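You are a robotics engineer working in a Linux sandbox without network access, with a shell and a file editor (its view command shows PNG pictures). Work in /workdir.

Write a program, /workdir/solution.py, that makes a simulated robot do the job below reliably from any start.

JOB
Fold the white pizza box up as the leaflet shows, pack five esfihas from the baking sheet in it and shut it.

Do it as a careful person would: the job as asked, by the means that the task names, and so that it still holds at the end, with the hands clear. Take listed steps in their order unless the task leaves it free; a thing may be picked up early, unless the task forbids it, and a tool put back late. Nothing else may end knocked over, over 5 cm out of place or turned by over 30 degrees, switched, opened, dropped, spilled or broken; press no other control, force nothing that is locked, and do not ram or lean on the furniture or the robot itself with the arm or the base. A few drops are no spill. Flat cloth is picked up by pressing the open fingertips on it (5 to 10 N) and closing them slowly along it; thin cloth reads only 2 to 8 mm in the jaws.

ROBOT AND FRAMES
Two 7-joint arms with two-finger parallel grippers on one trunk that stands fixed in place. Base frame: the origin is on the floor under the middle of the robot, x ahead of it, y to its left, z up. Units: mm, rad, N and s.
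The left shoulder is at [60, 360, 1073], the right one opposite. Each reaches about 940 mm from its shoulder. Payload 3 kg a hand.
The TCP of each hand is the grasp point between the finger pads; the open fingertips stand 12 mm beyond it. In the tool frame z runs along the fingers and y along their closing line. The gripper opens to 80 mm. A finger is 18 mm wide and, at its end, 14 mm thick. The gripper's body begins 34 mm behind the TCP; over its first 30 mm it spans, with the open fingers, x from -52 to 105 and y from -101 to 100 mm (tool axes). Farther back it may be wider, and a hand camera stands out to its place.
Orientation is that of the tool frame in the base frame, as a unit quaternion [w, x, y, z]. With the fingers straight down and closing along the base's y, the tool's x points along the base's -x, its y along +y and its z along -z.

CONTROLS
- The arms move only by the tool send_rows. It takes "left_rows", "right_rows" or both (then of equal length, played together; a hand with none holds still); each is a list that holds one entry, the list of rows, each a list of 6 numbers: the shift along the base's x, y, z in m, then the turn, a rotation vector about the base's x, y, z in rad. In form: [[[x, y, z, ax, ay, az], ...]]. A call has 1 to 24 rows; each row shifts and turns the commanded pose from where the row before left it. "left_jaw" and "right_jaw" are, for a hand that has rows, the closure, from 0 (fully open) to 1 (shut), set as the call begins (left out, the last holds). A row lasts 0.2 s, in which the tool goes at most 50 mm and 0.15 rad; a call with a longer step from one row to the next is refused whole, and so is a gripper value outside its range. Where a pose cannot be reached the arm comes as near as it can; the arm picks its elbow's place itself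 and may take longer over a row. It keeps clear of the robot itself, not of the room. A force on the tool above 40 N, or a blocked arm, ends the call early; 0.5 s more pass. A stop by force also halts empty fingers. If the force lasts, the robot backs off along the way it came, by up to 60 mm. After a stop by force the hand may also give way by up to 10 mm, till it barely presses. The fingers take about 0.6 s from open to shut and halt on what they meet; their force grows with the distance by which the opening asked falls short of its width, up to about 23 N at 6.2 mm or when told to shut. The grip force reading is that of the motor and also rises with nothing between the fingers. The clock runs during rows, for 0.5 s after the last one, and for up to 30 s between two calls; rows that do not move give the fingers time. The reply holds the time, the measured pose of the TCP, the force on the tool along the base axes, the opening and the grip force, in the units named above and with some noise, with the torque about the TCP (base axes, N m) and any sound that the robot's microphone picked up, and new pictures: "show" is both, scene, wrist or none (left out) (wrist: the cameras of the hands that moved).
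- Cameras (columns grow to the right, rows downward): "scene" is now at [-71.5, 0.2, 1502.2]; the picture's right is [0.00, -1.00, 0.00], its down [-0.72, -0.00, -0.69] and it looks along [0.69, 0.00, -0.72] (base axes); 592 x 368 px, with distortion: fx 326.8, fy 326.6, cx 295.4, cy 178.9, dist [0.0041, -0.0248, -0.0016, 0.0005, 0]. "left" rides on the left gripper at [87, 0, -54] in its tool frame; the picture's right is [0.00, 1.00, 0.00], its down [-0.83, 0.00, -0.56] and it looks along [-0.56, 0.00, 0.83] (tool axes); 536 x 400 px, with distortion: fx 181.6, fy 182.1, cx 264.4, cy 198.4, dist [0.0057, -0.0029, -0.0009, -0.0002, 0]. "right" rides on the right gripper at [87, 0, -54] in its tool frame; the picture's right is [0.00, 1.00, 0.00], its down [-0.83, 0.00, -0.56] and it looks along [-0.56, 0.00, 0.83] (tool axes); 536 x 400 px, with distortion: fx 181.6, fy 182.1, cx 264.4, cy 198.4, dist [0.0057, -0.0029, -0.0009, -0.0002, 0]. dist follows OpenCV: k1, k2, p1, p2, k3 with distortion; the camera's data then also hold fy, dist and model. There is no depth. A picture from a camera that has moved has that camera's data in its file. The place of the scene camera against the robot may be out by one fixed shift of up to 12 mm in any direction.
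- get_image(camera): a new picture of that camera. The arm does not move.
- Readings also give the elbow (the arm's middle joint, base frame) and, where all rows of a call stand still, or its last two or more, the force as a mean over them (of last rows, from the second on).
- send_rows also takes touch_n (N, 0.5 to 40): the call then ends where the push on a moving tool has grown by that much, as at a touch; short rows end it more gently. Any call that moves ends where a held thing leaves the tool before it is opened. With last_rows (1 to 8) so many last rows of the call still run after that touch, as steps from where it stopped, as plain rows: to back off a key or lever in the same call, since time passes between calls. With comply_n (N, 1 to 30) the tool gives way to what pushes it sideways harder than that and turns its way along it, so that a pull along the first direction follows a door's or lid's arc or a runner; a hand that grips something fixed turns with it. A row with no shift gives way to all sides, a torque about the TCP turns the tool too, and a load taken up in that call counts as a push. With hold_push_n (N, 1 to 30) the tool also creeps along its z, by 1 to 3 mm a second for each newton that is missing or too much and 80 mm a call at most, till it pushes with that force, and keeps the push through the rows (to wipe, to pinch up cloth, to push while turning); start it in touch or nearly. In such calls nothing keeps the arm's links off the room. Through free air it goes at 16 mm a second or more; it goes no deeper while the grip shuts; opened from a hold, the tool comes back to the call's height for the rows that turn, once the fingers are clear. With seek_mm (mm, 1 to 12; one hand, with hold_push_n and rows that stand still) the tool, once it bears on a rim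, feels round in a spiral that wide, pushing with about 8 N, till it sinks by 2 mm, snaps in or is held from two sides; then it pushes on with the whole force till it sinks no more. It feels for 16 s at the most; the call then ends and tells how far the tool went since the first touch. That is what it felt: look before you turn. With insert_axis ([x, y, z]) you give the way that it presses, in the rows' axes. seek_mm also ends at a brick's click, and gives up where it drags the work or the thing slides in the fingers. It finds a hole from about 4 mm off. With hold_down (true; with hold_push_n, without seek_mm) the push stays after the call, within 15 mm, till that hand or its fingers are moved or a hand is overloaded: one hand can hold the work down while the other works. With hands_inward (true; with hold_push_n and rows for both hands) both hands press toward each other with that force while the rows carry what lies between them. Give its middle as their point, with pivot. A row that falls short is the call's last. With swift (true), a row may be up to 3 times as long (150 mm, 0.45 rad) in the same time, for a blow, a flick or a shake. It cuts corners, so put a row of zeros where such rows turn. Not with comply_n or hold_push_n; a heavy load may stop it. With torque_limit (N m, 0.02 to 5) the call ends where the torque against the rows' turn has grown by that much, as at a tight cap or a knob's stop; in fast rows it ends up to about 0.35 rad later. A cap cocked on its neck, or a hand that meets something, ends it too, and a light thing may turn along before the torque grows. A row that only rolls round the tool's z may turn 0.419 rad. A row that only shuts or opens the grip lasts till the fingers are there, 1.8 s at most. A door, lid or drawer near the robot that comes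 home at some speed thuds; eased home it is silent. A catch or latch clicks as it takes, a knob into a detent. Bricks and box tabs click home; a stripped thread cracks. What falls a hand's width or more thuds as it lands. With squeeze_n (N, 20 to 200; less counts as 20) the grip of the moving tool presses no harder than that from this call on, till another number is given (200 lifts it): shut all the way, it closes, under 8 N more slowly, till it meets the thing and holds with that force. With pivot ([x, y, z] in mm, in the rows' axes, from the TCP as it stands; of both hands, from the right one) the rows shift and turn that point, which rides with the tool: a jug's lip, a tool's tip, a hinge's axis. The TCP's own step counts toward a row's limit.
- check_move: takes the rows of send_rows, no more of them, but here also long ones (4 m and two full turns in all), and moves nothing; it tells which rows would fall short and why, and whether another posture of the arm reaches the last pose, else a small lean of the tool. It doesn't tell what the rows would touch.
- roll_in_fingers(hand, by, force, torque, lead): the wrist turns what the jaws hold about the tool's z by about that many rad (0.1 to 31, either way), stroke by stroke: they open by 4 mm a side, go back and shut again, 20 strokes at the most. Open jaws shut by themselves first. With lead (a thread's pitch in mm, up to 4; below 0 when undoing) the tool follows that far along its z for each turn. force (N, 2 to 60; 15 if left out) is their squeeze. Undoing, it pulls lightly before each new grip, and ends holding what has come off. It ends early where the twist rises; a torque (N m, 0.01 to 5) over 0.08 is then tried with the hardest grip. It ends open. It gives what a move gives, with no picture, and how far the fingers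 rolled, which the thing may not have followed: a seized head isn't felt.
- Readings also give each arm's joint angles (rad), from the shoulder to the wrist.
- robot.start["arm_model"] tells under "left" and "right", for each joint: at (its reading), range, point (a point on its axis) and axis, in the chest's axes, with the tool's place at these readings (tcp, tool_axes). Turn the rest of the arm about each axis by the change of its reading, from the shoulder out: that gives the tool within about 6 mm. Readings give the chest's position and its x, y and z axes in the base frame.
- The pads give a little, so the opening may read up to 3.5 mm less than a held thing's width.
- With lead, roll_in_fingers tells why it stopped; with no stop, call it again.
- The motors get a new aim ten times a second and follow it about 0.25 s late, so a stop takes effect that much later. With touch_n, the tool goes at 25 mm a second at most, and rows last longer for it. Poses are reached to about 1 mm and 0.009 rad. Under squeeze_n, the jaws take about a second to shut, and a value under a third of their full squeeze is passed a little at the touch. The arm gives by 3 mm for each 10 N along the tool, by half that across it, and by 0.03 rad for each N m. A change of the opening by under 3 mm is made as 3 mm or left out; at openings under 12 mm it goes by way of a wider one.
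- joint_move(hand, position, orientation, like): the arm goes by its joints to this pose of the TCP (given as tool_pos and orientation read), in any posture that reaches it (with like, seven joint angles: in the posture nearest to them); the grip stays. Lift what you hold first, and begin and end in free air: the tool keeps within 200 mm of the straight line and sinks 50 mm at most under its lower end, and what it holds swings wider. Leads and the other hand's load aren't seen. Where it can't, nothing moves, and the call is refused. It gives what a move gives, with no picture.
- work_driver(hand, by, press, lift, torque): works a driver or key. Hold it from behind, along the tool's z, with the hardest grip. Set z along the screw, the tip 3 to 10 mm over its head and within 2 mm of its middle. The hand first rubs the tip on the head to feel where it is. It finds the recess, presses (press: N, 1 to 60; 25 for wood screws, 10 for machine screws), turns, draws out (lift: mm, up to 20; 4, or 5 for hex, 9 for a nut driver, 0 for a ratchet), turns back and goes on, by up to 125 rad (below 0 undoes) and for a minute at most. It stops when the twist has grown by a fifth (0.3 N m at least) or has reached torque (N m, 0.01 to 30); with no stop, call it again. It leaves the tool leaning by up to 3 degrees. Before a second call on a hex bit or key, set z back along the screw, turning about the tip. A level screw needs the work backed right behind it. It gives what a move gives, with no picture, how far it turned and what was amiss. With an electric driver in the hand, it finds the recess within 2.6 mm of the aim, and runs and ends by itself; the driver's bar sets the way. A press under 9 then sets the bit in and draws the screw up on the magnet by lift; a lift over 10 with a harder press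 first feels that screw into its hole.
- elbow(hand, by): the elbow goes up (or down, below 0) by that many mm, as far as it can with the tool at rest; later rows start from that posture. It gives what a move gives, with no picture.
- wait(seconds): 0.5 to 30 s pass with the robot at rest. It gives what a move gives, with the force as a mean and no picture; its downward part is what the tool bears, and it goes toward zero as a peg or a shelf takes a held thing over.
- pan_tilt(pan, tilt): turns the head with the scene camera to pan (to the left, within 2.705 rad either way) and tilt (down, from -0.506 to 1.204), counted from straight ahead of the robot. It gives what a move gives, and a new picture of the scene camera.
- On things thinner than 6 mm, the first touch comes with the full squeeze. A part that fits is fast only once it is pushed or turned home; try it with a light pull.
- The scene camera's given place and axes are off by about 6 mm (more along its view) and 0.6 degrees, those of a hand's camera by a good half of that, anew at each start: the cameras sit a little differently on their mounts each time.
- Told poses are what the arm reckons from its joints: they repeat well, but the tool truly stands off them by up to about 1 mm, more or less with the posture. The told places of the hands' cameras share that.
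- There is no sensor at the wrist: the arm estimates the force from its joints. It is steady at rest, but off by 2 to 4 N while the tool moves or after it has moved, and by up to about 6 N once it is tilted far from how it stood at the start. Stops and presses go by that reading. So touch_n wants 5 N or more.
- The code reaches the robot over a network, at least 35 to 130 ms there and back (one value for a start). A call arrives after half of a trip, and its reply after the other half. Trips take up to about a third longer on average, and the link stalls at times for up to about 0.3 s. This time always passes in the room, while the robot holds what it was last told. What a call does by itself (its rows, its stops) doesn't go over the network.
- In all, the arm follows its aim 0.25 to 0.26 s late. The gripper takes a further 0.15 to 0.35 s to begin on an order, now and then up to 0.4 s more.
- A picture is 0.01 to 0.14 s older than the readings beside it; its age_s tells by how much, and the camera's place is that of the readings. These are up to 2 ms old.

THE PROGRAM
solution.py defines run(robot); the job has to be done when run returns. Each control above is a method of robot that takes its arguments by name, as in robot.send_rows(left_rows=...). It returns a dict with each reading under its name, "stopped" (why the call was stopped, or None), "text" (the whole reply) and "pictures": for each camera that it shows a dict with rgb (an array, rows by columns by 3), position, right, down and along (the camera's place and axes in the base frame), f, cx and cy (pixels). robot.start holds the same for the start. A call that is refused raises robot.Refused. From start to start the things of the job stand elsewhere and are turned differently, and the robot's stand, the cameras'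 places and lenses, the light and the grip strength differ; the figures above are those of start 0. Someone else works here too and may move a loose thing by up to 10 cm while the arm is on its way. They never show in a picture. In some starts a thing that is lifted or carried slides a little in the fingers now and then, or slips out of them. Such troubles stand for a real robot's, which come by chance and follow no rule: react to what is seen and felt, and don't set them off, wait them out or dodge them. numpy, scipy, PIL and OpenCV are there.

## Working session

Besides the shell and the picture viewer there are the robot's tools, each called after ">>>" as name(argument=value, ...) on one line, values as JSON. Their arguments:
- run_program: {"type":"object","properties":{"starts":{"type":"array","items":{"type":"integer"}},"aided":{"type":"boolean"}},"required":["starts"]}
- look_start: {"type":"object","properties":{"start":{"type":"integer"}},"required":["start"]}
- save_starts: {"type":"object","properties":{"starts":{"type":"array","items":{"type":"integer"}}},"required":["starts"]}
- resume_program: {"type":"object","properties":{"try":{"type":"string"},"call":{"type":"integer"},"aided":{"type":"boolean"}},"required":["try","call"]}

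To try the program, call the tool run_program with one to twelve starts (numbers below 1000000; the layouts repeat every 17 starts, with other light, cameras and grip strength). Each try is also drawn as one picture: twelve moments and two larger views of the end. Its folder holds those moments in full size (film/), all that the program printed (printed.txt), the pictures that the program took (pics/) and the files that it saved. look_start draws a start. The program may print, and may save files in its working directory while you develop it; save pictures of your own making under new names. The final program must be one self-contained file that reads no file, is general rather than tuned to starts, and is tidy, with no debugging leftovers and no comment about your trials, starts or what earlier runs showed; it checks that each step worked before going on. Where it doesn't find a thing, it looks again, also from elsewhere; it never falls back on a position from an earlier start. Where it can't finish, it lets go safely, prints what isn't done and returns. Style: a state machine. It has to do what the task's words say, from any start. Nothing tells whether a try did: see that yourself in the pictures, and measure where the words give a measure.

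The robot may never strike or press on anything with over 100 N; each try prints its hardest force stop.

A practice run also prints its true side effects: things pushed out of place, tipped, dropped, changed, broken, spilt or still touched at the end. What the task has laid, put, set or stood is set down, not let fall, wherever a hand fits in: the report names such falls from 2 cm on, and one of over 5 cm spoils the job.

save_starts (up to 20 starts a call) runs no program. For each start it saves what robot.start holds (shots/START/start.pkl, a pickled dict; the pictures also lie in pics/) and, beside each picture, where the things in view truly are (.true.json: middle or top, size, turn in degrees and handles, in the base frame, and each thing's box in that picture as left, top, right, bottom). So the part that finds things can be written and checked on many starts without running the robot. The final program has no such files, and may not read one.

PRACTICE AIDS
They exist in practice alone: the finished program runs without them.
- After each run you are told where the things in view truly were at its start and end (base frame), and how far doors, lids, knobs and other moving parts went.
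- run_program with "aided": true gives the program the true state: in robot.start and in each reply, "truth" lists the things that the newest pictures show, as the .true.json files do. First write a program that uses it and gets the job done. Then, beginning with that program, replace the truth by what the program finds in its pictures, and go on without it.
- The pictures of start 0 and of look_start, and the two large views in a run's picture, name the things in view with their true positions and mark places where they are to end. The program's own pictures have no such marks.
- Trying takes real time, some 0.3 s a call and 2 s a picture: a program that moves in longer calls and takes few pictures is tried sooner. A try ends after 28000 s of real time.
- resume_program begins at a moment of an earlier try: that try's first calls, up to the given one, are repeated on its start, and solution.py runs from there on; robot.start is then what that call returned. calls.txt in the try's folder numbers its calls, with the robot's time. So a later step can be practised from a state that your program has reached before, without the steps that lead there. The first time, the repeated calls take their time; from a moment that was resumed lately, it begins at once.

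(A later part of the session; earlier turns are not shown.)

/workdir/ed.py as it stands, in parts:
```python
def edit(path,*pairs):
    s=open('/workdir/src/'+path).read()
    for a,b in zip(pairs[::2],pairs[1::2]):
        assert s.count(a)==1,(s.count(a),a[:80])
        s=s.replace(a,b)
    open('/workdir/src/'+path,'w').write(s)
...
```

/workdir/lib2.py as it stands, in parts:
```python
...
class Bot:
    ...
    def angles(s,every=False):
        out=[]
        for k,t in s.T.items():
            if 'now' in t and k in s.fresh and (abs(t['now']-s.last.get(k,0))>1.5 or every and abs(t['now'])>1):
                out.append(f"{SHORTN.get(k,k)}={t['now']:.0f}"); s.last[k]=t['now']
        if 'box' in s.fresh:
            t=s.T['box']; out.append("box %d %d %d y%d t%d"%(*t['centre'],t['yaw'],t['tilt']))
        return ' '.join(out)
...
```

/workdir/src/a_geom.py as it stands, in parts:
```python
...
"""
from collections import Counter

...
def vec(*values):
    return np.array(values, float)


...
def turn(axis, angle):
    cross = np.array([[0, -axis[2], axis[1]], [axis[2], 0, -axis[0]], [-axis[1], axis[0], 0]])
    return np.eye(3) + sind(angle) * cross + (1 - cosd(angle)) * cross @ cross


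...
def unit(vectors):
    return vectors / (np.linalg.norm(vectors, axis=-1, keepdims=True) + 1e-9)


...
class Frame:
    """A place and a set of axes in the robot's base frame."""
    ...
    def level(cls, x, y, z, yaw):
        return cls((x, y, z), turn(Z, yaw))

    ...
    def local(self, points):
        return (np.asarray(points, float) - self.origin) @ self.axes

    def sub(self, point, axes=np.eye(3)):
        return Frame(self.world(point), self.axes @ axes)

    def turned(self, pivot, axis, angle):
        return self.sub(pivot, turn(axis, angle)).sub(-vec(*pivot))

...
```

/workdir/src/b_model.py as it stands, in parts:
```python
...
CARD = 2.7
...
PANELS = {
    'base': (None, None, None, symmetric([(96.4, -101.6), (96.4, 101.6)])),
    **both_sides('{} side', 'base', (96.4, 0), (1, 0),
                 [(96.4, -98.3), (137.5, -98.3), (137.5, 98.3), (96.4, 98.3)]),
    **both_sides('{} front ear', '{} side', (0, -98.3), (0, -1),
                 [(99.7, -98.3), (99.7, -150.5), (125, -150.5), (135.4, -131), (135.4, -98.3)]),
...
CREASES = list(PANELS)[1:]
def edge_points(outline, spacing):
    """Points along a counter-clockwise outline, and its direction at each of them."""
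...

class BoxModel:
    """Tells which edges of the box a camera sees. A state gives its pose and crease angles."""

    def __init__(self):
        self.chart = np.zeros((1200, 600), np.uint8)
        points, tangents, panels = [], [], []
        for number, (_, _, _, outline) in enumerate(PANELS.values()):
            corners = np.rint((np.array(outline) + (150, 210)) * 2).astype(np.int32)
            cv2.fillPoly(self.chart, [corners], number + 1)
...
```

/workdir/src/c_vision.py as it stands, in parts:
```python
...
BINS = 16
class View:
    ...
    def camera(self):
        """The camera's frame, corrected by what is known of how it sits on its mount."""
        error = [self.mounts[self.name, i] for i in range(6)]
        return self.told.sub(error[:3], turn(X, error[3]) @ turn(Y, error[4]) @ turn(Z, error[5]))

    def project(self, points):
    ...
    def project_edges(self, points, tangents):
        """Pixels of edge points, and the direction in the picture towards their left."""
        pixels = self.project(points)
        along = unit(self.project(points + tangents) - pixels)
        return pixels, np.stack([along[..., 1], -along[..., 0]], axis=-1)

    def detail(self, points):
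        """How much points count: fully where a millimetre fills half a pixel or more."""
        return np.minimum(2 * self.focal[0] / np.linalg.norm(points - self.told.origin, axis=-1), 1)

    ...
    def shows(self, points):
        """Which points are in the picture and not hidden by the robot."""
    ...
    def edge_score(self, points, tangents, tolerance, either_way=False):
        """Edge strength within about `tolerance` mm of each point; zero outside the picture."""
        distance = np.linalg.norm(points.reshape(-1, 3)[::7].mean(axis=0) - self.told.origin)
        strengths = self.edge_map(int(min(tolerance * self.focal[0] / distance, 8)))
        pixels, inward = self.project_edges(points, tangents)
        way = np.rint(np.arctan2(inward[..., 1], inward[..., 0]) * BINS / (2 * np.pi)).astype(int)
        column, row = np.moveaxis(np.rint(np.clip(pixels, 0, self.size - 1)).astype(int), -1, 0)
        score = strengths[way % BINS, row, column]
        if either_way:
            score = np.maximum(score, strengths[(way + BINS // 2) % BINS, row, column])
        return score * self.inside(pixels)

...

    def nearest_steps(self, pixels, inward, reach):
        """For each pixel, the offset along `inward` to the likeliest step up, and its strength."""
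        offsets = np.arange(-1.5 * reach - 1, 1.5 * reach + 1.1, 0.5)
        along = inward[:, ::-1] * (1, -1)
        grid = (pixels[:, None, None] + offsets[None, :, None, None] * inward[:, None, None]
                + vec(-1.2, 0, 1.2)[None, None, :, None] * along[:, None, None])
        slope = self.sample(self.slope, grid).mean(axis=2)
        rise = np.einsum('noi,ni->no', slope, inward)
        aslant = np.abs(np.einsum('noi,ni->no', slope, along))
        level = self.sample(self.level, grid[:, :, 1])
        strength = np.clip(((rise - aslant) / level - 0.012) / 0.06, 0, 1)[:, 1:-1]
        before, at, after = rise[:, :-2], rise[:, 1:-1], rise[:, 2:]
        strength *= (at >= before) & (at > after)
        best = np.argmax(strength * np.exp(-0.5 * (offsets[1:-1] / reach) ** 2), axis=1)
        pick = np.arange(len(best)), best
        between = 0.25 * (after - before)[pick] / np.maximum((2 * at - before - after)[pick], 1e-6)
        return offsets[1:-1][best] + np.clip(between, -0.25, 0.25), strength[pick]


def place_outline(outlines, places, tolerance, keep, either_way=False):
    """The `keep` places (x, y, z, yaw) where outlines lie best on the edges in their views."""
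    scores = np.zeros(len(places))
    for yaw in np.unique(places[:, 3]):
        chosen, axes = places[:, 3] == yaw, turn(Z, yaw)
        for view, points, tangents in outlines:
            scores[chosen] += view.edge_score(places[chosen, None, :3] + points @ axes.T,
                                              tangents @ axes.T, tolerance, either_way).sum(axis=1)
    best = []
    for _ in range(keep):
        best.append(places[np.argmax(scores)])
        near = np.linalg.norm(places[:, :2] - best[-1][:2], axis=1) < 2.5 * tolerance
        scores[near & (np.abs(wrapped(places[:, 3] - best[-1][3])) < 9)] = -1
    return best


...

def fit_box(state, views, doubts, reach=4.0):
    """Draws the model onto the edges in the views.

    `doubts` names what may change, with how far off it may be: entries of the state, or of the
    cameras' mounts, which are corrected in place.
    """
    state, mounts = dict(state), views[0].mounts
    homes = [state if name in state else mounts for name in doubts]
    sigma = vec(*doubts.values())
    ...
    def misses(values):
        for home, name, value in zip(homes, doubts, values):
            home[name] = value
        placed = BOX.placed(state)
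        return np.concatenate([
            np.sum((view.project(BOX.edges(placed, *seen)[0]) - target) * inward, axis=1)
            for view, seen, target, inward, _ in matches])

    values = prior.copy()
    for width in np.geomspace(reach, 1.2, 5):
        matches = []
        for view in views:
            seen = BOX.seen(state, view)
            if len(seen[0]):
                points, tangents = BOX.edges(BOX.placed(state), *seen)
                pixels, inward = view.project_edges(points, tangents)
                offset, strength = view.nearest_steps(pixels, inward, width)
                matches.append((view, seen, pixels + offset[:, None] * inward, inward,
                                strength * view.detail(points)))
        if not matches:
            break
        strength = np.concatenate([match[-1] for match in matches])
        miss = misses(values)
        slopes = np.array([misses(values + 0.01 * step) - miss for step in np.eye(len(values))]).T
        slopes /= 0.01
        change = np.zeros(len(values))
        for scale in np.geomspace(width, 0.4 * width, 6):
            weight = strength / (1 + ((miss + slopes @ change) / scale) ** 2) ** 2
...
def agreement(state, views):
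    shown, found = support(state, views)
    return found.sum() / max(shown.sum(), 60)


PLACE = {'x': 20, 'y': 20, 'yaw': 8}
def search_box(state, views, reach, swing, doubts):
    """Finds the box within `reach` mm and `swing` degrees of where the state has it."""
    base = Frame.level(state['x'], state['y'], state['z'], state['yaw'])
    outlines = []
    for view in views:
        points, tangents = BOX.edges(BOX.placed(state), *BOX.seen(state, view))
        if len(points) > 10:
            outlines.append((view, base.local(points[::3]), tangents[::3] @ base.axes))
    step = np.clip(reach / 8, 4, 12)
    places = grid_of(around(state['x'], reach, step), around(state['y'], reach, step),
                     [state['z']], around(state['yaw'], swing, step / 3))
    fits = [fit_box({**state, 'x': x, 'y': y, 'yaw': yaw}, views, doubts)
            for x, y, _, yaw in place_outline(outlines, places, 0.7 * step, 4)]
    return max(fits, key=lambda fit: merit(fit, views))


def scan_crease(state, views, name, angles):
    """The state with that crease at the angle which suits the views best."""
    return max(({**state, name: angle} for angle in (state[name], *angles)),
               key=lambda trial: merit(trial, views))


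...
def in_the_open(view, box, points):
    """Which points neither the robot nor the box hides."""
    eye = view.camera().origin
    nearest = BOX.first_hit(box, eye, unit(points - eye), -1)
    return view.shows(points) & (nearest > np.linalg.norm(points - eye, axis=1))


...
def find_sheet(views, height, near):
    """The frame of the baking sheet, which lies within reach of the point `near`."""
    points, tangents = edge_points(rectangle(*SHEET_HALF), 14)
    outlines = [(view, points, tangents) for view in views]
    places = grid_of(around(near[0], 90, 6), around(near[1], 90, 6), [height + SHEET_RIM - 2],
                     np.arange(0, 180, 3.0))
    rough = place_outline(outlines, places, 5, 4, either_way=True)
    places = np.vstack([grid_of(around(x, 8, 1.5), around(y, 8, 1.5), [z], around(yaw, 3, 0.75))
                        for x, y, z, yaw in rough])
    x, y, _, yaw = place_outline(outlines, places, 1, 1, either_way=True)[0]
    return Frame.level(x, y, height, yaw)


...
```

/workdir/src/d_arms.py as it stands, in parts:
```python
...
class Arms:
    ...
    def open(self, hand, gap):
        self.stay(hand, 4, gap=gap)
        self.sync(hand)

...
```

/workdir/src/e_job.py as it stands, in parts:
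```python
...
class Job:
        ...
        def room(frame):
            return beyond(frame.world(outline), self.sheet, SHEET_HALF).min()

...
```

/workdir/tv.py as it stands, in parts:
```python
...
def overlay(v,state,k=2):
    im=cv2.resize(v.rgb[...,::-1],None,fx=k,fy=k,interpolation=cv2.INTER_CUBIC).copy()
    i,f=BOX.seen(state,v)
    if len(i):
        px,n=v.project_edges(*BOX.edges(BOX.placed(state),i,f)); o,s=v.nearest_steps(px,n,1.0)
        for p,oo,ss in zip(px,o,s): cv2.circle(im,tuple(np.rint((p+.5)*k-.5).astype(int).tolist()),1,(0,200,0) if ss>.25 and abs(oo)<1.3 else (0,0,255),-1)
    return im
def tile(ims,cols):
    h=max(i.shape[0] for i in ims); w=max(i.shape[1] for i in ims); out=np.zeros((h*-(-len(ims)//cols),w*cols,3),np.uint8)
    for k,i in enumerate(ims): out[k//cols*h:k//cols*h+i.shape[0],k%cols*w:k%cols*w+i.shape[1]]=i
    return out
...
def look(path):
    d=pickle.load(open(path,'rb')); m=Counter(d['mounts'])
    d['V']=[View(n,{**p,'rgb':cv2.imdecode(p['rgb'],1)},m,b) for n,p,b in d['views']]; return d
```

```bash
cd /workdir && cat tv.py ov.py ed.py && cat ik.py | head -70 && ls runs/067_start13 && grep -E "LOOK|STATE|SETBACK" runs/067_start13/log.txt | cut -c1-260
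```

```text
# offline helpers
import pickle,json,time,sys
exec(''.join(open(f'/workdir/src/{n}.py').read() for n in('a_geom','b_model','c_vision')))
np.set_printoptions(precision=1,suppress=True,linewidth=200)
def hand_frame(r,h):
    q=r[h+'_orientation']; return Frame(r[h+'_tool_pos'],Rotation.from_quat([*q[1:],q[0]]).as_matrix())
def blockers(r,cam):
    balls=[]
    for h in (LEFT,RIGHT):
        f=hand_frame(r,h); g=r[h+'_finger_gap']/2; wrist=f.world((0,0,-215)); el=vec(*r[h+'_elbow'])
        rods=[(f.world((0,s*(g+7),3)),f.world((0,s*(g+14),-34)),15) for s in(1,-1)]+[(f.world((0,-80,-66)),f.world((0,80,-66)),46)]
        if cam!=h: rods+=[(f.world((0,0,-100)),wrist,60),(f.world((40,0,-70)),f.world((90,0,-60)),28),(wrist,el,85),(el,vec(60,360 if h==LEFT else -360,1073),85)]
        for a,b,rad in rods: balls+=[(p,rad) for p in np.linspace(a,b,int(np.linalg.norm(b-a)/rad*1.5)+2)]
    return balls
def flat(x,y,yaw,z=740.): return dict(x=x,y=y,z=z,yaw=yaw,pitch=0.,roll=0.,**{n:0. for n in CREASES})
def overlay(v,state,k=2):
    im=cv2.resize(v.rgb[...,::-1],None,fx=k,fy=k,interpolation=cv2.INTER_CUBIC).copy()
    i,f=BOX.seen(state,v)
    if len(i):
        px,n=v.project_edges(*BOX.edges(BOX.placed(state),i,f)); o,s=v.nearest_steps(px,n,1.0)
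        for p,oo,ss in zip(px,o,s): cv2.circle(im,tuple(np.rint((p+.5)*k-.5).astype(int).tolist()),1,(0,200,0) if ss>.25 and abs(oo)<1.3 else (0,0,255),-1)
    return im
def tile(ims,cols):
    h=max(i.shape[0] for i in ims); w=max(i.shape[1] for i in ims); out=np.zeros((h*-(-len(ims)//cols),w*cols,3),np.uint8)
    for k,i in enumerate(ims): out[k//cols*h:k//cols*h+i.shape[0],k%cols*w:k%cols*w+i.shape[1]]=i
    return out
def start(n):
    s=pickle.load(open(f'/workdir/shots/{n}/start.pkl','rb')); m=Counter()
    T=[t for c in('scene','left','right') for t in json.load(open(f'/workdir/shots/{n}/pics/000_{c}.true.json'))['things']]
    return s,[View(c,s['pictures'][c],m,blockers(s,c)) for c in('scene','left','right')],T
import glob
def look(path):
    d=pickle.load(open(path,'rb')); m=Counter(d['mounts'])
    d['V']=[View(n,{**p,'rgb':cv2.imdecode(p['rgb'],1)},m,b) for n,p,b in d['views']]; return d
from tv import *
ims=[]
for f in sys.argv[2:]:
    d=look(f); print(f,[(v.name,round(agreement(d['box'],[v]),2),int(support(d['box'],[v])[0].sum())) for v in d['V']])
    ims+=[overlay(v,d['box'],float(sys.argv[1])) for v in d['V'][:2]]
cv2.imwrite('tmp/m.png',tile(ims,2))
def edit(path,*pairs):
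    s=open('/workdir/src/'+path).read()
    for a,b in zip(pairs[::2],pairs[1::2]):
        assert s.count(a)==1,(s.count(a),a[:80])
        s=s.replace(a,b)
    open('/workdir/src/'+path,'w').write(s)
def method(path,name,new):
    "replace a method (or top-level def) by name"
    import re
    s=open('/workdir/src/'+path).read()
    m=re.search(r'^( *)def %s\(.*?(?=^\1(?:def |@|# -----)|^(?:def|class) |^# ------|\Z)'%name,s,re.S|re.M); assert m,name
    tail='\n\n\n' if m.group(0).endswith('\n\n\n') else '\n\n'
    open('/workdir/src/'+path,'w').write(s[:m.start()]+(new.strip('\n')+tail if new else '')+s[m.end():])
import pickle,numpy as np
from lib2 import *
from scipy.optimize import least_squares
S=pickle.load(open('shots/13/start.pkl','rb')); M=S['arm_model']
def chain(h):
    m=M[h]; J=[dict(at=a,range=r,point=p,axis=x) for a,r,p,x in zip(m['at'],m['range'],m['point'],m['axis'])]
    return m,J
def fk(h,q):
    m,J=chain(h); R=np.eye(3); t=np.zeros(3); pts=[]
    for j,qi in zip(J,q):
        p=np.array(j['point']); pts.append(R@p+t)
        Rj=rv(np.array(j['axis'])*(qi-j['at'])); t=t+R@(p-Rj@p); R=R@Rj
    c=np.array(S['chest position'])
    return R@np.array(m['tcp'])+t+c, R@np.array(m['tool_axes']).T, np.array(pts)+c
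def ik(h,p,R,q0=None):
    m,J=chain(h); lo=np.array([j['range'][0] for j in J])+0.05; hi=np.array([j['range'][1] for j in J])-0.05
    q0=np.array([j['at'] for j in J]) if q0 is None else q0
    def f(q):
        pp,RR,_=fk(h,q); return np.r_[pp-p,200*vr(RR@R.T),0.3*(q-q0)]
    r=least_squares(f,np.clip(q0,lo+1e-3,hi-1e-3),bounds=(lo,hi),max_nfev=60)
    return np.linalg.norm(r.fun[:6]),r.x
if __name__=='__main__':
    print(M['left'].keys() if isinstance(M['left'],dict) else M['left'])
    m,J=chain('left'); print([j['range'] for j in J]); print(fk('left',[j['at'] for j in J])[:2])
calls.txt
film
film.png
log.txt
look_007.pkl
look_017.pkl
look_021.pkl
look_024.pkl
look_025.pkl
look_028.pkl
look_038.pkl
look_041.pkl
look_048.pkl
look_057.pkl
look_068.pkl
look_079.pkl
look_097.pkl
look_110.pkl
look_133.pkl
look_146.pkl
look_160.pkl
look_168.pkl
look_184.pkl
pics
printed.txt
solution.py
state_000.pkl
state_004.pkl
state_014.pkl
state_025.pkl
state_035.pkl
state_038.pkl
state_044.pkl
state_057.pkl
state_068.pkl
state_097.pkl
state_110.pkl
state_119.pkl
state_133.pkl
state_160.pkl
STATE survey at call 0 t=0 table 740.0 edge None sheet None clock 22:03
STATE overhang at call 4 t=2 table 740.0 edge [412.   -0.3] sheet [ 640.  -159.     5.2] clock 22:27
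LOOK 7 err [ 1.8 -0.4  0.3 -0.5] agr 0.79 n2 1s 
STATE calibrate at call 14 t=35 table 740.3 edge [412.   -0.3] sheet [ 640.  -159.     5.2] clock 23:16
LOOK 17 err [ 1.3 -0.4 -0.4 -0.3] agr 0.83 n2 1s 
LOOK 21 err [-1.9  1.2 -0.4  0.1] agr 0.58 n2 2s 
LOOK 24 err [-0.5  1.1 -0.4  0.2] agr 0.71 n2 2s 
STATE overhang at call 25 t=50 table 740.3 edge [408.9   0.1] sheet [ 635.4 -156.     4.5] clock 24:01
LOOK 28 err [ 0.   0.8 -0.4  0.4] agr 0.80 n2 2s 
STATE calibrate at call 35 t=77 table 740.2 edge [408.9   0.1] sheet [ 635.4 -156.     4.5] clock 24:33
LOOK 38 err [ 0.2 -0.3 -0.5  0.5] agr 0.74 n2 2s 
STATE overhang at call 38 t=80 table 740.2 edge [408.9   0.1] sheet [ 635.4 -156.     4.5] clock 24:42
STATE near_side at call 38 t=80 table 740.2 edge [408.9   0.1] sheet [ 635.4 -156.     4.5] clock 24:42
LOOK 41 err [-0.1 -0.6 -0.5  0.4] agr 0.81 n2 2s 
STATE far_side at call 44 t=96 table 740.2 edge [408.9   0.1] sheet [ 635.4 -156.     4.5] clock 25:10
LOOK 48 err [ 0.7  0.8 -0.9 -0. ] agr 0.84 n2 2s 
LOOK 57 err [-1.2  0.4  0.5  0.2] agr 0.71 n2 4s FS 53/56 
STATE far_ears at call 57 t=122 table 740.2 edge [408.9   0.1] sheet [ 635.4 -156.     4.5] clock 26:32
LOOK 68 err [ 0.2 -0.2  0.5 -0.2] agr 0.69 n2 5s FS 49/51 NS 62/56 FFE 80/83 FBE 85/84 
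STATE near_ears at call 68 t=146 table 740.2 edge [408.9   0.1] sheet [ 635.4 -156.     4.5] clock 27:41
LOOK 79 err [-0.1 -0.4  0.5  0.1] agr 0.62 n2 4s NS 56/55 FBE 77/84 
LOOK 97 err [ 0.5 -0.8  0.5 -0.4] agr 0.59 n2 6s NS 79/76 NFE 94/91 FBE 76/84 NBE 86/87 
STATE front_wall at call 97 t=200 table 740.2 edge [408.9   0.1] sheet [ 635.4 -156.     4.5] clock 29:56
LOOK 110 err [-0.5 -2.8  0.5 -0.4] agr 0.64 n2 4s FBE 74/84 FW 36/32 
STATE roll_over at call 110 t=222 table 740.2 edge [408.9   0.1] sheet [ 635.4 -156.     4.5] clock 30:56
STATE lock_tabs at call 119 t=244 table 740.2 edge [408.9   0.1] sheet [ 635.4 -156.     4.5] clock 31:49
LOOK 133 err [2.9 0.5 0.5 1. ] agr 0.54 n2 3s FW 89/89 
STATE back_wall at call 133 t=262 table 740.2 edge [408.9   0.1] sheet [ 635.4 -156.     4.5] clock 32:39
LOOK 146 err [3.  0.6 0.5 1.2] agr 0.51 n3 7s WT 87/81 
LOOK 160 err [3.6 0.2 0.5 0.3] agr 0.45 n3 11s FBE 80/90? WT 89/81 BW 31/32? LID 10/9 
STATE wings at call 160 t=312 table 740.2 edge [408.9   0.1] sheet [ 635.4 -156.     4.5] clock 35:05
LOOK 168 err [0.  0.2 0.5 0.1] agr 0.49 n3 9s FBE 80/90? WT 93/81 IW 108/100 BW 31/32 LID 9/9 
LOOK 184 err [ 0.3 -0.1  0.5  0.1] agr 0.37 n3 12s WT 92/81 IW 107/99 BW 31/31? LID 8/9? 
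SETBACK wings the box is not seen where it should be
```

View /workdir/tmp/m.png

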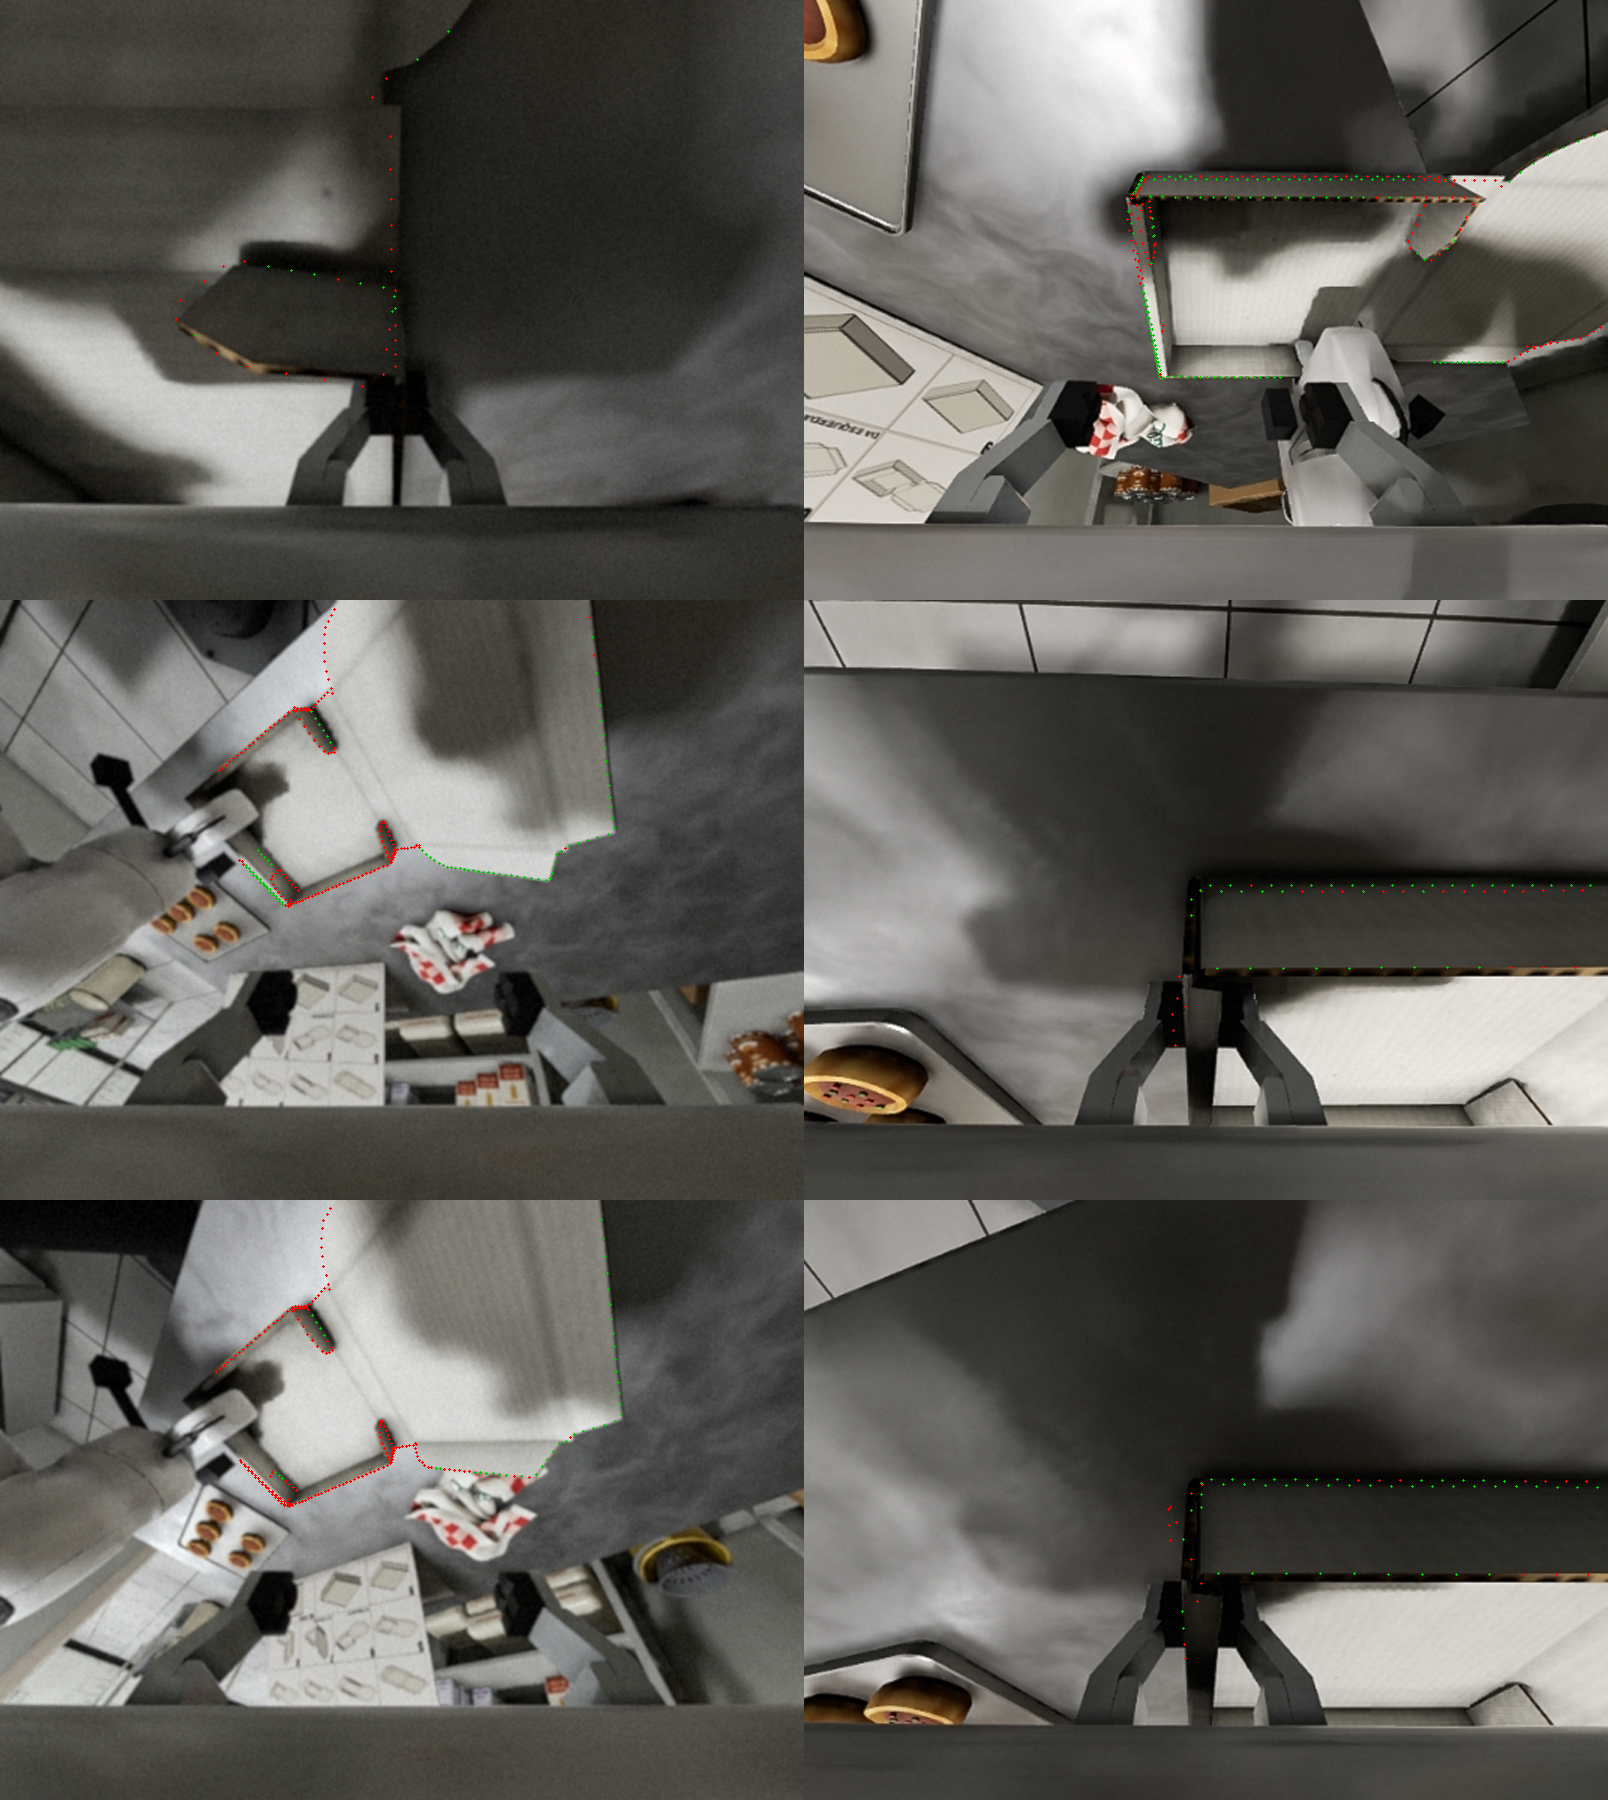

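```bash
cd /workdir && cp -r src src_ctx6 && python3 - <<'E'
from ed import *
s=open('src/b_model.py').read()
i=s.index('class BoxModel:')
s=s[:i]+'''# Edge points in the flat blank's frame. The picture is lighter on the left of each tangent, unless
# that is unsure.
Edges = namedtuple('Edges', 'panel points tangents unsure')


class BoxModel:
    """Tells which edges of the box a camera sees. A state gives its pose and crease angles."""

    def __init__(self):
        self.chart = np.zeros((1200, 600), np.uint8)
        points, tangents, panels = [], [], []
        for number, (_, _, _, outline) in enumerate(PANELS.values()):
            corners = np.rint((np.array(outline) + (150, 210)) * 2).astype(np.int32)
            cv2.fillPoly(self.chart, [corners], number + 1)
            along, tangent = edge_points(outline, 7)
            points.append(along + Z * CARD / 2)
            tangents.append(tangent)
            panels += [number] * len(along)
        self.all = Edges(np.array(panels), np.vstack(points), np.vstack(tangents), None)
        self.outward = np.cross(self.all.tangents, Z)
        self.neighbour = self.panel_at(self.all.points + 1.2 * self.outward)

    def panel_at(self, flat_points):
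        cells = np.rint(np.clip((flat_points[..., :2] + (150, 210)) * 2, 0, (599, 1199)))
        return self.chart[cells[..., 1].astype(int), cells[..., 0].astype(int)].astype(int) - 1

    @staticmethod
    def frames(state):
        """For each panel, the frame that takes its points from the flat blank to the room."""
        base = Frame.level(state['x'], state['y'], state['z'], state['yaw'])
        frames = {'base': base.sub((0, 0, 0), turn(X, state['pitch']) @ turn(Y, state['roll']))}
        for name in CREASES:
            parent, crease, away, _ = PANELS[name]
            frames[name] = frames[parent].turned((*crease, CARD / 2), (away[1], -away[0], 0),
                                                 state[name])
        return frames

    @staticmethod
    def placed(frames, edges):
        """The edge points and their tangents in the room."""
        origins = np.array([frame.origin for frame in frames.values()])[edges.panel]
        axes = np.array([frame.axes for frame in frames.values()])[edges.panel]
        return (origins + np.einsum('nij,nj->ni', axes, edges.points),
                np.einsum('nij,nj->ni', axes, edges.tangents))

    def first_hit(self, frames, eye, rays):
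        """How far along each ray the nearest panel lies, and its number (-1 for none)."""
        nearest, panel = np.full(len(rays), np.inf), np.full(len(rays), -1)
        for number, frame in enumerate(frames.values()):
            start, way = frame.local(eye), rays @ frame.axes
            reach = (CARD / 2 - start[2]) / (way[:, 2] + 1e-9)
            hit = self.panel_at(start + reach[:, None] * way) == number
            hit &= (reach > 0) & (reach < nearest)
            nearest[hit], panel[hit] = reach[hit], number
        return nearest, panel

    def seen(self, frames, view):
        """The edges that show. Card that faces up is lighter than the table and than steep card."""
        eye, own = view.camera().origin, self.all.panel
        points, tangents = self.placed(frames, self.all)
        normals = np.array([frame.axes[:, 2] for frame in frames.values()])
        faces = np.sign([frame.local(eye)[2] - CARD / 2 for frame in frames.values()])
        lit = np.append(faces * normals[:, 2] > 0.6, False)
        rays, distance = unit(points - eye), np.linalg.norm(points - eye, axis=1)
        aside = np.maximum(2.8 / distance, 1.5 / view.focal[0]) * faces[own]
        aside = aside[:, None] * unit(np.cross(rays, tangents))
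        _, within = self.first_hit(frames, eye, unit(rays - aside))
        behind, beside = self.first_hit(frames, eye, unit(rays + aside))

        cut = self.neighbour < 0
        fold = ~cut & (beside == self.neighbour) & lit[own] & ~lit[beside]
        shown = (within == own) & (fold | (beside < 0) | (cut & (behind > distance - 3)))
        shown &= view.shows(points)
        bend = np.arccos(np.clip(np.sum(normals[own] * normals[self.neighbour], axis=1), -0.5, 1))
        inset = fold * (faces[own] > 0) * np.tan(bend / 2)
        cut_shows = cut & (np.sum(np.cross(tangents, normals[own]) * rays, axis=1) < 0)
        rim = np.where(cut_shows & ~lit[own], -faces[own], faces[own])
        flat = self.all.points + (rim[:, None] * Z - inset[:, None] * self.outward) * CARD / 2
        lighter = np.where(lit[beside] & ~lit[own], -faces[own], faces[own])
        return Edges(own[shown], flat[shown], (self.all.tangents * lighter[:, None])[shown],
                     (~lit[own] & ~lit[beside])[shown])


BOX = BoxModel()
'''
open('src/b_model.py','w').write(s)
edit('a_geom.py','from collections import Counter','from collections import Counter, namedtuple')
edit('c_vision.py',
'''        if either_way:
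            score = np.maximum(score, strengths[(way + BINS // 2) % BINS, row, column])
''','''        if np.any(either_way):
            opposite = strengths[(way + BINS // 2) % BINS, row, column]
            score = np.maximum(score, opposite * either_way)
''',
'''    def nearest_steps(self, pixels, inward, reach):
        """For each pixel, the offset along `inward` to the likeliest step up, and its strength."""
''','''    def zoom(self, points):
        """How many pixels a millimetre fills at the points, but one at least."""
        return max(self.focal[0] / np.median(np.linalg.norm(points - self.told.origin, axis=1)), 1)

    def nearest_steps(self, pixels, inward, reach, either_way):
        """For each pixel, the offset along `inward` to the likeliest step up, and its strength."""
''',
'''        aslant = np.abs(''','''        rise[either_way] = np.abs(rise[either_way])
        aslant = np.abs(''',
'def place_outline(outlines, places, tolerance, keep, either_way=False):','def place_outline(outlines, places, tolerance, keep):',
'for view, points, tangents in outlines:','for view, points, tangents, either_way in outlines:',
'''        placed = BOX.placed(state)
        return np.concatenate([
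            np.sum((view.project(BOX.edges(placed, *seen)[0]) - target) * inward, axis=1)
            for view, seen, target, inward, _ in matches])
''','''        frames = BOX.frames(state)
        return np.concatenate([
            np.sum((view.project(BOX.placed(frames, edges)[0]) - target) * across, axis=1)
            for view, edges, target, across, _ in matches])
''',
'''        for view in views:
            seen = BOX.seen(state, view)
            if len(seen[0]):
                points, tangents = BOX.edges(BOX.placed(state), *seen)
                pixels, inward = view.project_edges(points, tangents)
                offset, strength = view.nearest_steps(pixels, inward, width)
                matches.append((view, seen, pixels + offset[:, None] * inward, inward,
                                strength * view.detail(points)))
''','''        for view, edges, points, tangents in sightings(state, views):
            pixels, inward = view.project_edges(points, tangents)
            zoom = view.zoom(points)
            offset, strength = view.nearest_steps(pixels, inward, width * zoom, edges.unsure)
            matches.append((view, edges, pixels + offset[:, None] * inward, inward / zoom,
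                            strength * view.detail(points) * (1 - 0.5 * edges.unsure)))
''',
'def fit_box(','''def sightings(state, views):
    """The views that show edges of the box, each with those edges, their points and tangents."""
    frames = BOX.frames(state)
    seen = [(view, BOX.seen(frames, view)) for view in views]
    return [(view, edges, *BOX.placed(frames, edges)) for view, edges in seen if len(edges.panel) > 5]


def fit_box(''',
'''    for view in views:
        index, face = BOX.seen(state, view)
        if len(index):
            points, tangents = BOX.edges(BOX.placed(state), index, face)
            offset, strength = view.nearest_steps(*view.project_edges(points, tangents), 1.0)
            on_edge = np.minimum(2 * strength, 1) * (np.abs(offset) < 1.3)
            np.add.at(shown, BOX.panel[index], view.detail(points))
            np.add.at(found, BOX.panel[index], view.detail(points) * on_edge)
''','''    for view, edges, points, tangents in sightings(state, views):
        zoom, weight = view.zoom(points), view.detail(points) * (1 - 0.5 * edges.unsure)
        offset, strength = view.nearest_steps(*view.project_edges(points, tangents), zoom,
                                              edges.unsure)
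        on_edge = np.minimum(2 * strength, 1) * (np.abs(offset) < 1.3 * zoom)
        np.add.at(shown, edges.panel, weight)
        np.add.at(found, edges.panel, weight * on_edge)
''',
'''    outlines = []
    for view in views:
        points, tangents = BOX.edges(BOX.placed(state), *BOX.seen(state, view))
        if len(points) > 10:
            outlines.append((view, base.local(points[::3]), tangents[::3] @ base.axes))
''','''    outlines = [(view, base.local(points[::3]), tangents[::3] @ base.axes, edges.unsure[::3])
                for view, edges, points, tangents in sightings(state, views)]
''',
'nearest = BOX.first_hit(box, eye, unit(points - eye), -1)','nearest, _ = BOX.first_hit(BOX.frames(box), eye, unit(points - eye))',
'outlines = [(view, points, tangents) for view in views]','outlines = [(view, points, tangents, True) for view in views]',
'place_outline(outlines, places, 5, 4, either_way=True)','place_outline(outlines, places, 5, 4)',
'place_outline(outlines, places, 1, 1, either_way=True)','place_outline(outlines, places, 1, 1)')
s=open('tv.py').read()
a=s.index('    i,f=BOX.seen'); b=s.index('    return im\n')
s=s[:a]+'''    for _,e,P,Tn in sightings(state,[v]):
        z=v.zoom(P); px,n=v.project_edges(P,Tn); o,s=v.nearest_steps(px,n,z,e.unsure)
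        for p,oo,ss,u in zip(px,o,s,e.unsure): cv2.circle(im,tuple(np.rint((p+.5)*k-.5).astype(int).tolist()),1,((255,200,0) if u else (0,200,0)) if ss>.25 and abs(oo)<1.3*z else (0,0,255),-1)
'''+s[b:]
s+='''
def truth_state(d):
    b=dict(d['box']); t=d['T']['box']; b.update(x=t['centre'][0],y=t['centre'][1],yaw=t['yaw'])
    b.update({n:d['T'][n]['now'] for n in CREASES if n in d['T']}); return b
'''
open('tv.py','w').write(s)
open('t4.py','w').write('''from tv import *
for f in sys.argv[1:]:
    d=look(f); V=d['V'][:2]; T=truth_state(d); pr=d['prior']
    if d['tag']=='cal': continue
    locked=T['inner wall']>80
    if locked: pr={**pr,**{n:T[n] for n in CREASES if 'front' in n or 'side' in n or n in('wall top','inner wall')}}
    doubts={**{n:6 for n in CREASES if pr[n]>3 and not(locked and ('front' in n or 'side' in n or n in('wall top','inner wall')))},**d['extra'].get('doubts',PLACE)}
    t0=time.time(); b=search_box(pr,V,16,5,doubts)
    for n in d['tag']: b=scan_crease(b,V,n,np.arange(0,125,4))
    if d['tag']: b=fit_box(b,V,{**dict.fromkeys(d['tag'],6),**doubts},2.5)
    wrong=max(agreement(fit_box({**b,'x':b['x']+dx,'y':b['y']+dy},V,doubts),V) for dx,dy in((30,20),(-25,30),(20,-30)))
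    print(f[-22:],vec(b['x']-T['x'],b['y']-T['y'],b['yaw']-T['yaw']),'agr %.2f true %.2f wrong %.2f'%(agreement(b,V),agreement(T,V),wrong),[round(agreement(b,[v]),2) for v in V],*['%s %.0f/%.0f'%(n,b[n],T[n]) for n in CREASES if n in d['tag'] or abs(b[n]-T[n])>5],'%.0fs'%(time.time()-t0))
''')
E
python3 t4.py runs/067_start13/look_*.pkl
```

```text
7_start13/look_007.pkl [ 1.8 -0.4 -0.5] agr 0.80 true 0.46 wrong 0.17 [np.float64(0.7), np.float64(0.9)] 3s
7_start13/look_017.pkl [ 1.3 -0.4 -0.3] agr 0.84 true 0.65 wrong 0.09 [np.float64(0.8), np.float64(0.88)] 3s
7_start13/look_021.pkl [-1.9  1.2  0.1] agr 0.58 true 0.39 wrong 0.10 [np.float64(0.55), np.float64(0.62)] 3s
7_start13/look_024.pkl [-0.5  1.1  0.2] agr 0.71 true 0.59 wrong 0.72 [np.float64(0.59), np.float64(0.82)] 3s
7_start13/look_028.pkl [0.  0.8 0.4] agr 0.81 true 0.72 wrong 0.43 [np.float64(0.76), np.float64(0.86)] 3s
7_start13/look_041.pkl [-0.1 -0.4  0.4] agr 0.84 true 0.79 wrong 0.84 [np.float64(0.79), np.float64(0.91)] 3s
7_start13/look_048.pkl [ 0.   2.2 -0. ] agr 0.86 true 0.78 wrong 0.66 [np.float64(0.85), np.float64(0.88)] 3s
7_start13/look_057.pkl [-1.3  0.4 -0.3] agr 0.73 true 0.53 wrong 0.52 [np.float64(0.63), np.float64(0.96)] far side 53/56 4s
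7_start13/look_068.pkl [-0.   0.1 -0.1] agr 0.70 true 0.69 wrong 0.35 [np.float64(0.68), np.float64(0.74)] far side 49/51 near side 66/56 far front ear 85/83 far back ear 85/84 6s
7_start13/look_079.pkl [-0.2 -0.4  0.1] agr 0.62 true 0.52 wrong 0.42 [np.float64(0.15), np.float64(0.7)] near side 51/55 4s
7_start13/look_097.pkl [ 1.  -0.3 -0.3] agr 0.66 true 0.60 wrong 0.35 [np.float64(0.2), np.float64(0.72)] near side 77/76 near front ear 92/91 far back ear 67/84 near back ear 88/87 5s
7_start13/look_110.pkl [-0.7 -2.8 -0.3] agr 0.62 true 0.41 wrong 0.32 [np.float64(0.05), np.float64(0.74)] far back ear 76/84 near back ear 97/87 front wall 35/32 4s
7_start13/look_133.pkl [ 0.8 -1.1  0.5] agr 0.50 true 0.47 wrong 0.36 [np.float64(0.18), np.float64(0.53)] far back ear 65/84 front wall 92/89 4s
7_start13/look_146.pkl [-0.2  1.8  0.6] agr 0.67 true 0.52 wrong 0.16 [np.float64(0.69), np.float64(0.31)] 3s
7_start13/look_160.pkl [ 0.1  1.1 -0.2] agr 0.62 true 0.48 wrong 0.12 [np.float64(0.63), np.float64(0.29)] far back ear 82/90 back wall 33/32 lid 8/9 6s
7_start13/look_168.pkl [-1.   0.7  0.1] agr 0.64 true 0.57 wrong 0.30 [np.float64(0.61), np.float64(0.47)] far back ear 82/90 back wall 32/32 lid 9/9 6s
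7_start13/look_184.pkl [-0.5  0.9  0. ] agr 0.61 true 0.44 wrong 0.14 [np.float64(0.6), np.float64(0.4)] back wall 28/31 lid 12/9 6s
```

```bash
cd /workdir && python3 - <<'E'
from tv import *
ims=[]
for n in (110,133,146):
    d=look(f'runs/067_start13/look_{n}.pkl'); T=truth_state(d)
    ims+=[overlay(v,T,1.5) for v in d['V'][:2]]
cv2.imwrite('tmp/m.png',tile(ims,2))
E
```

```text
(no output)
```

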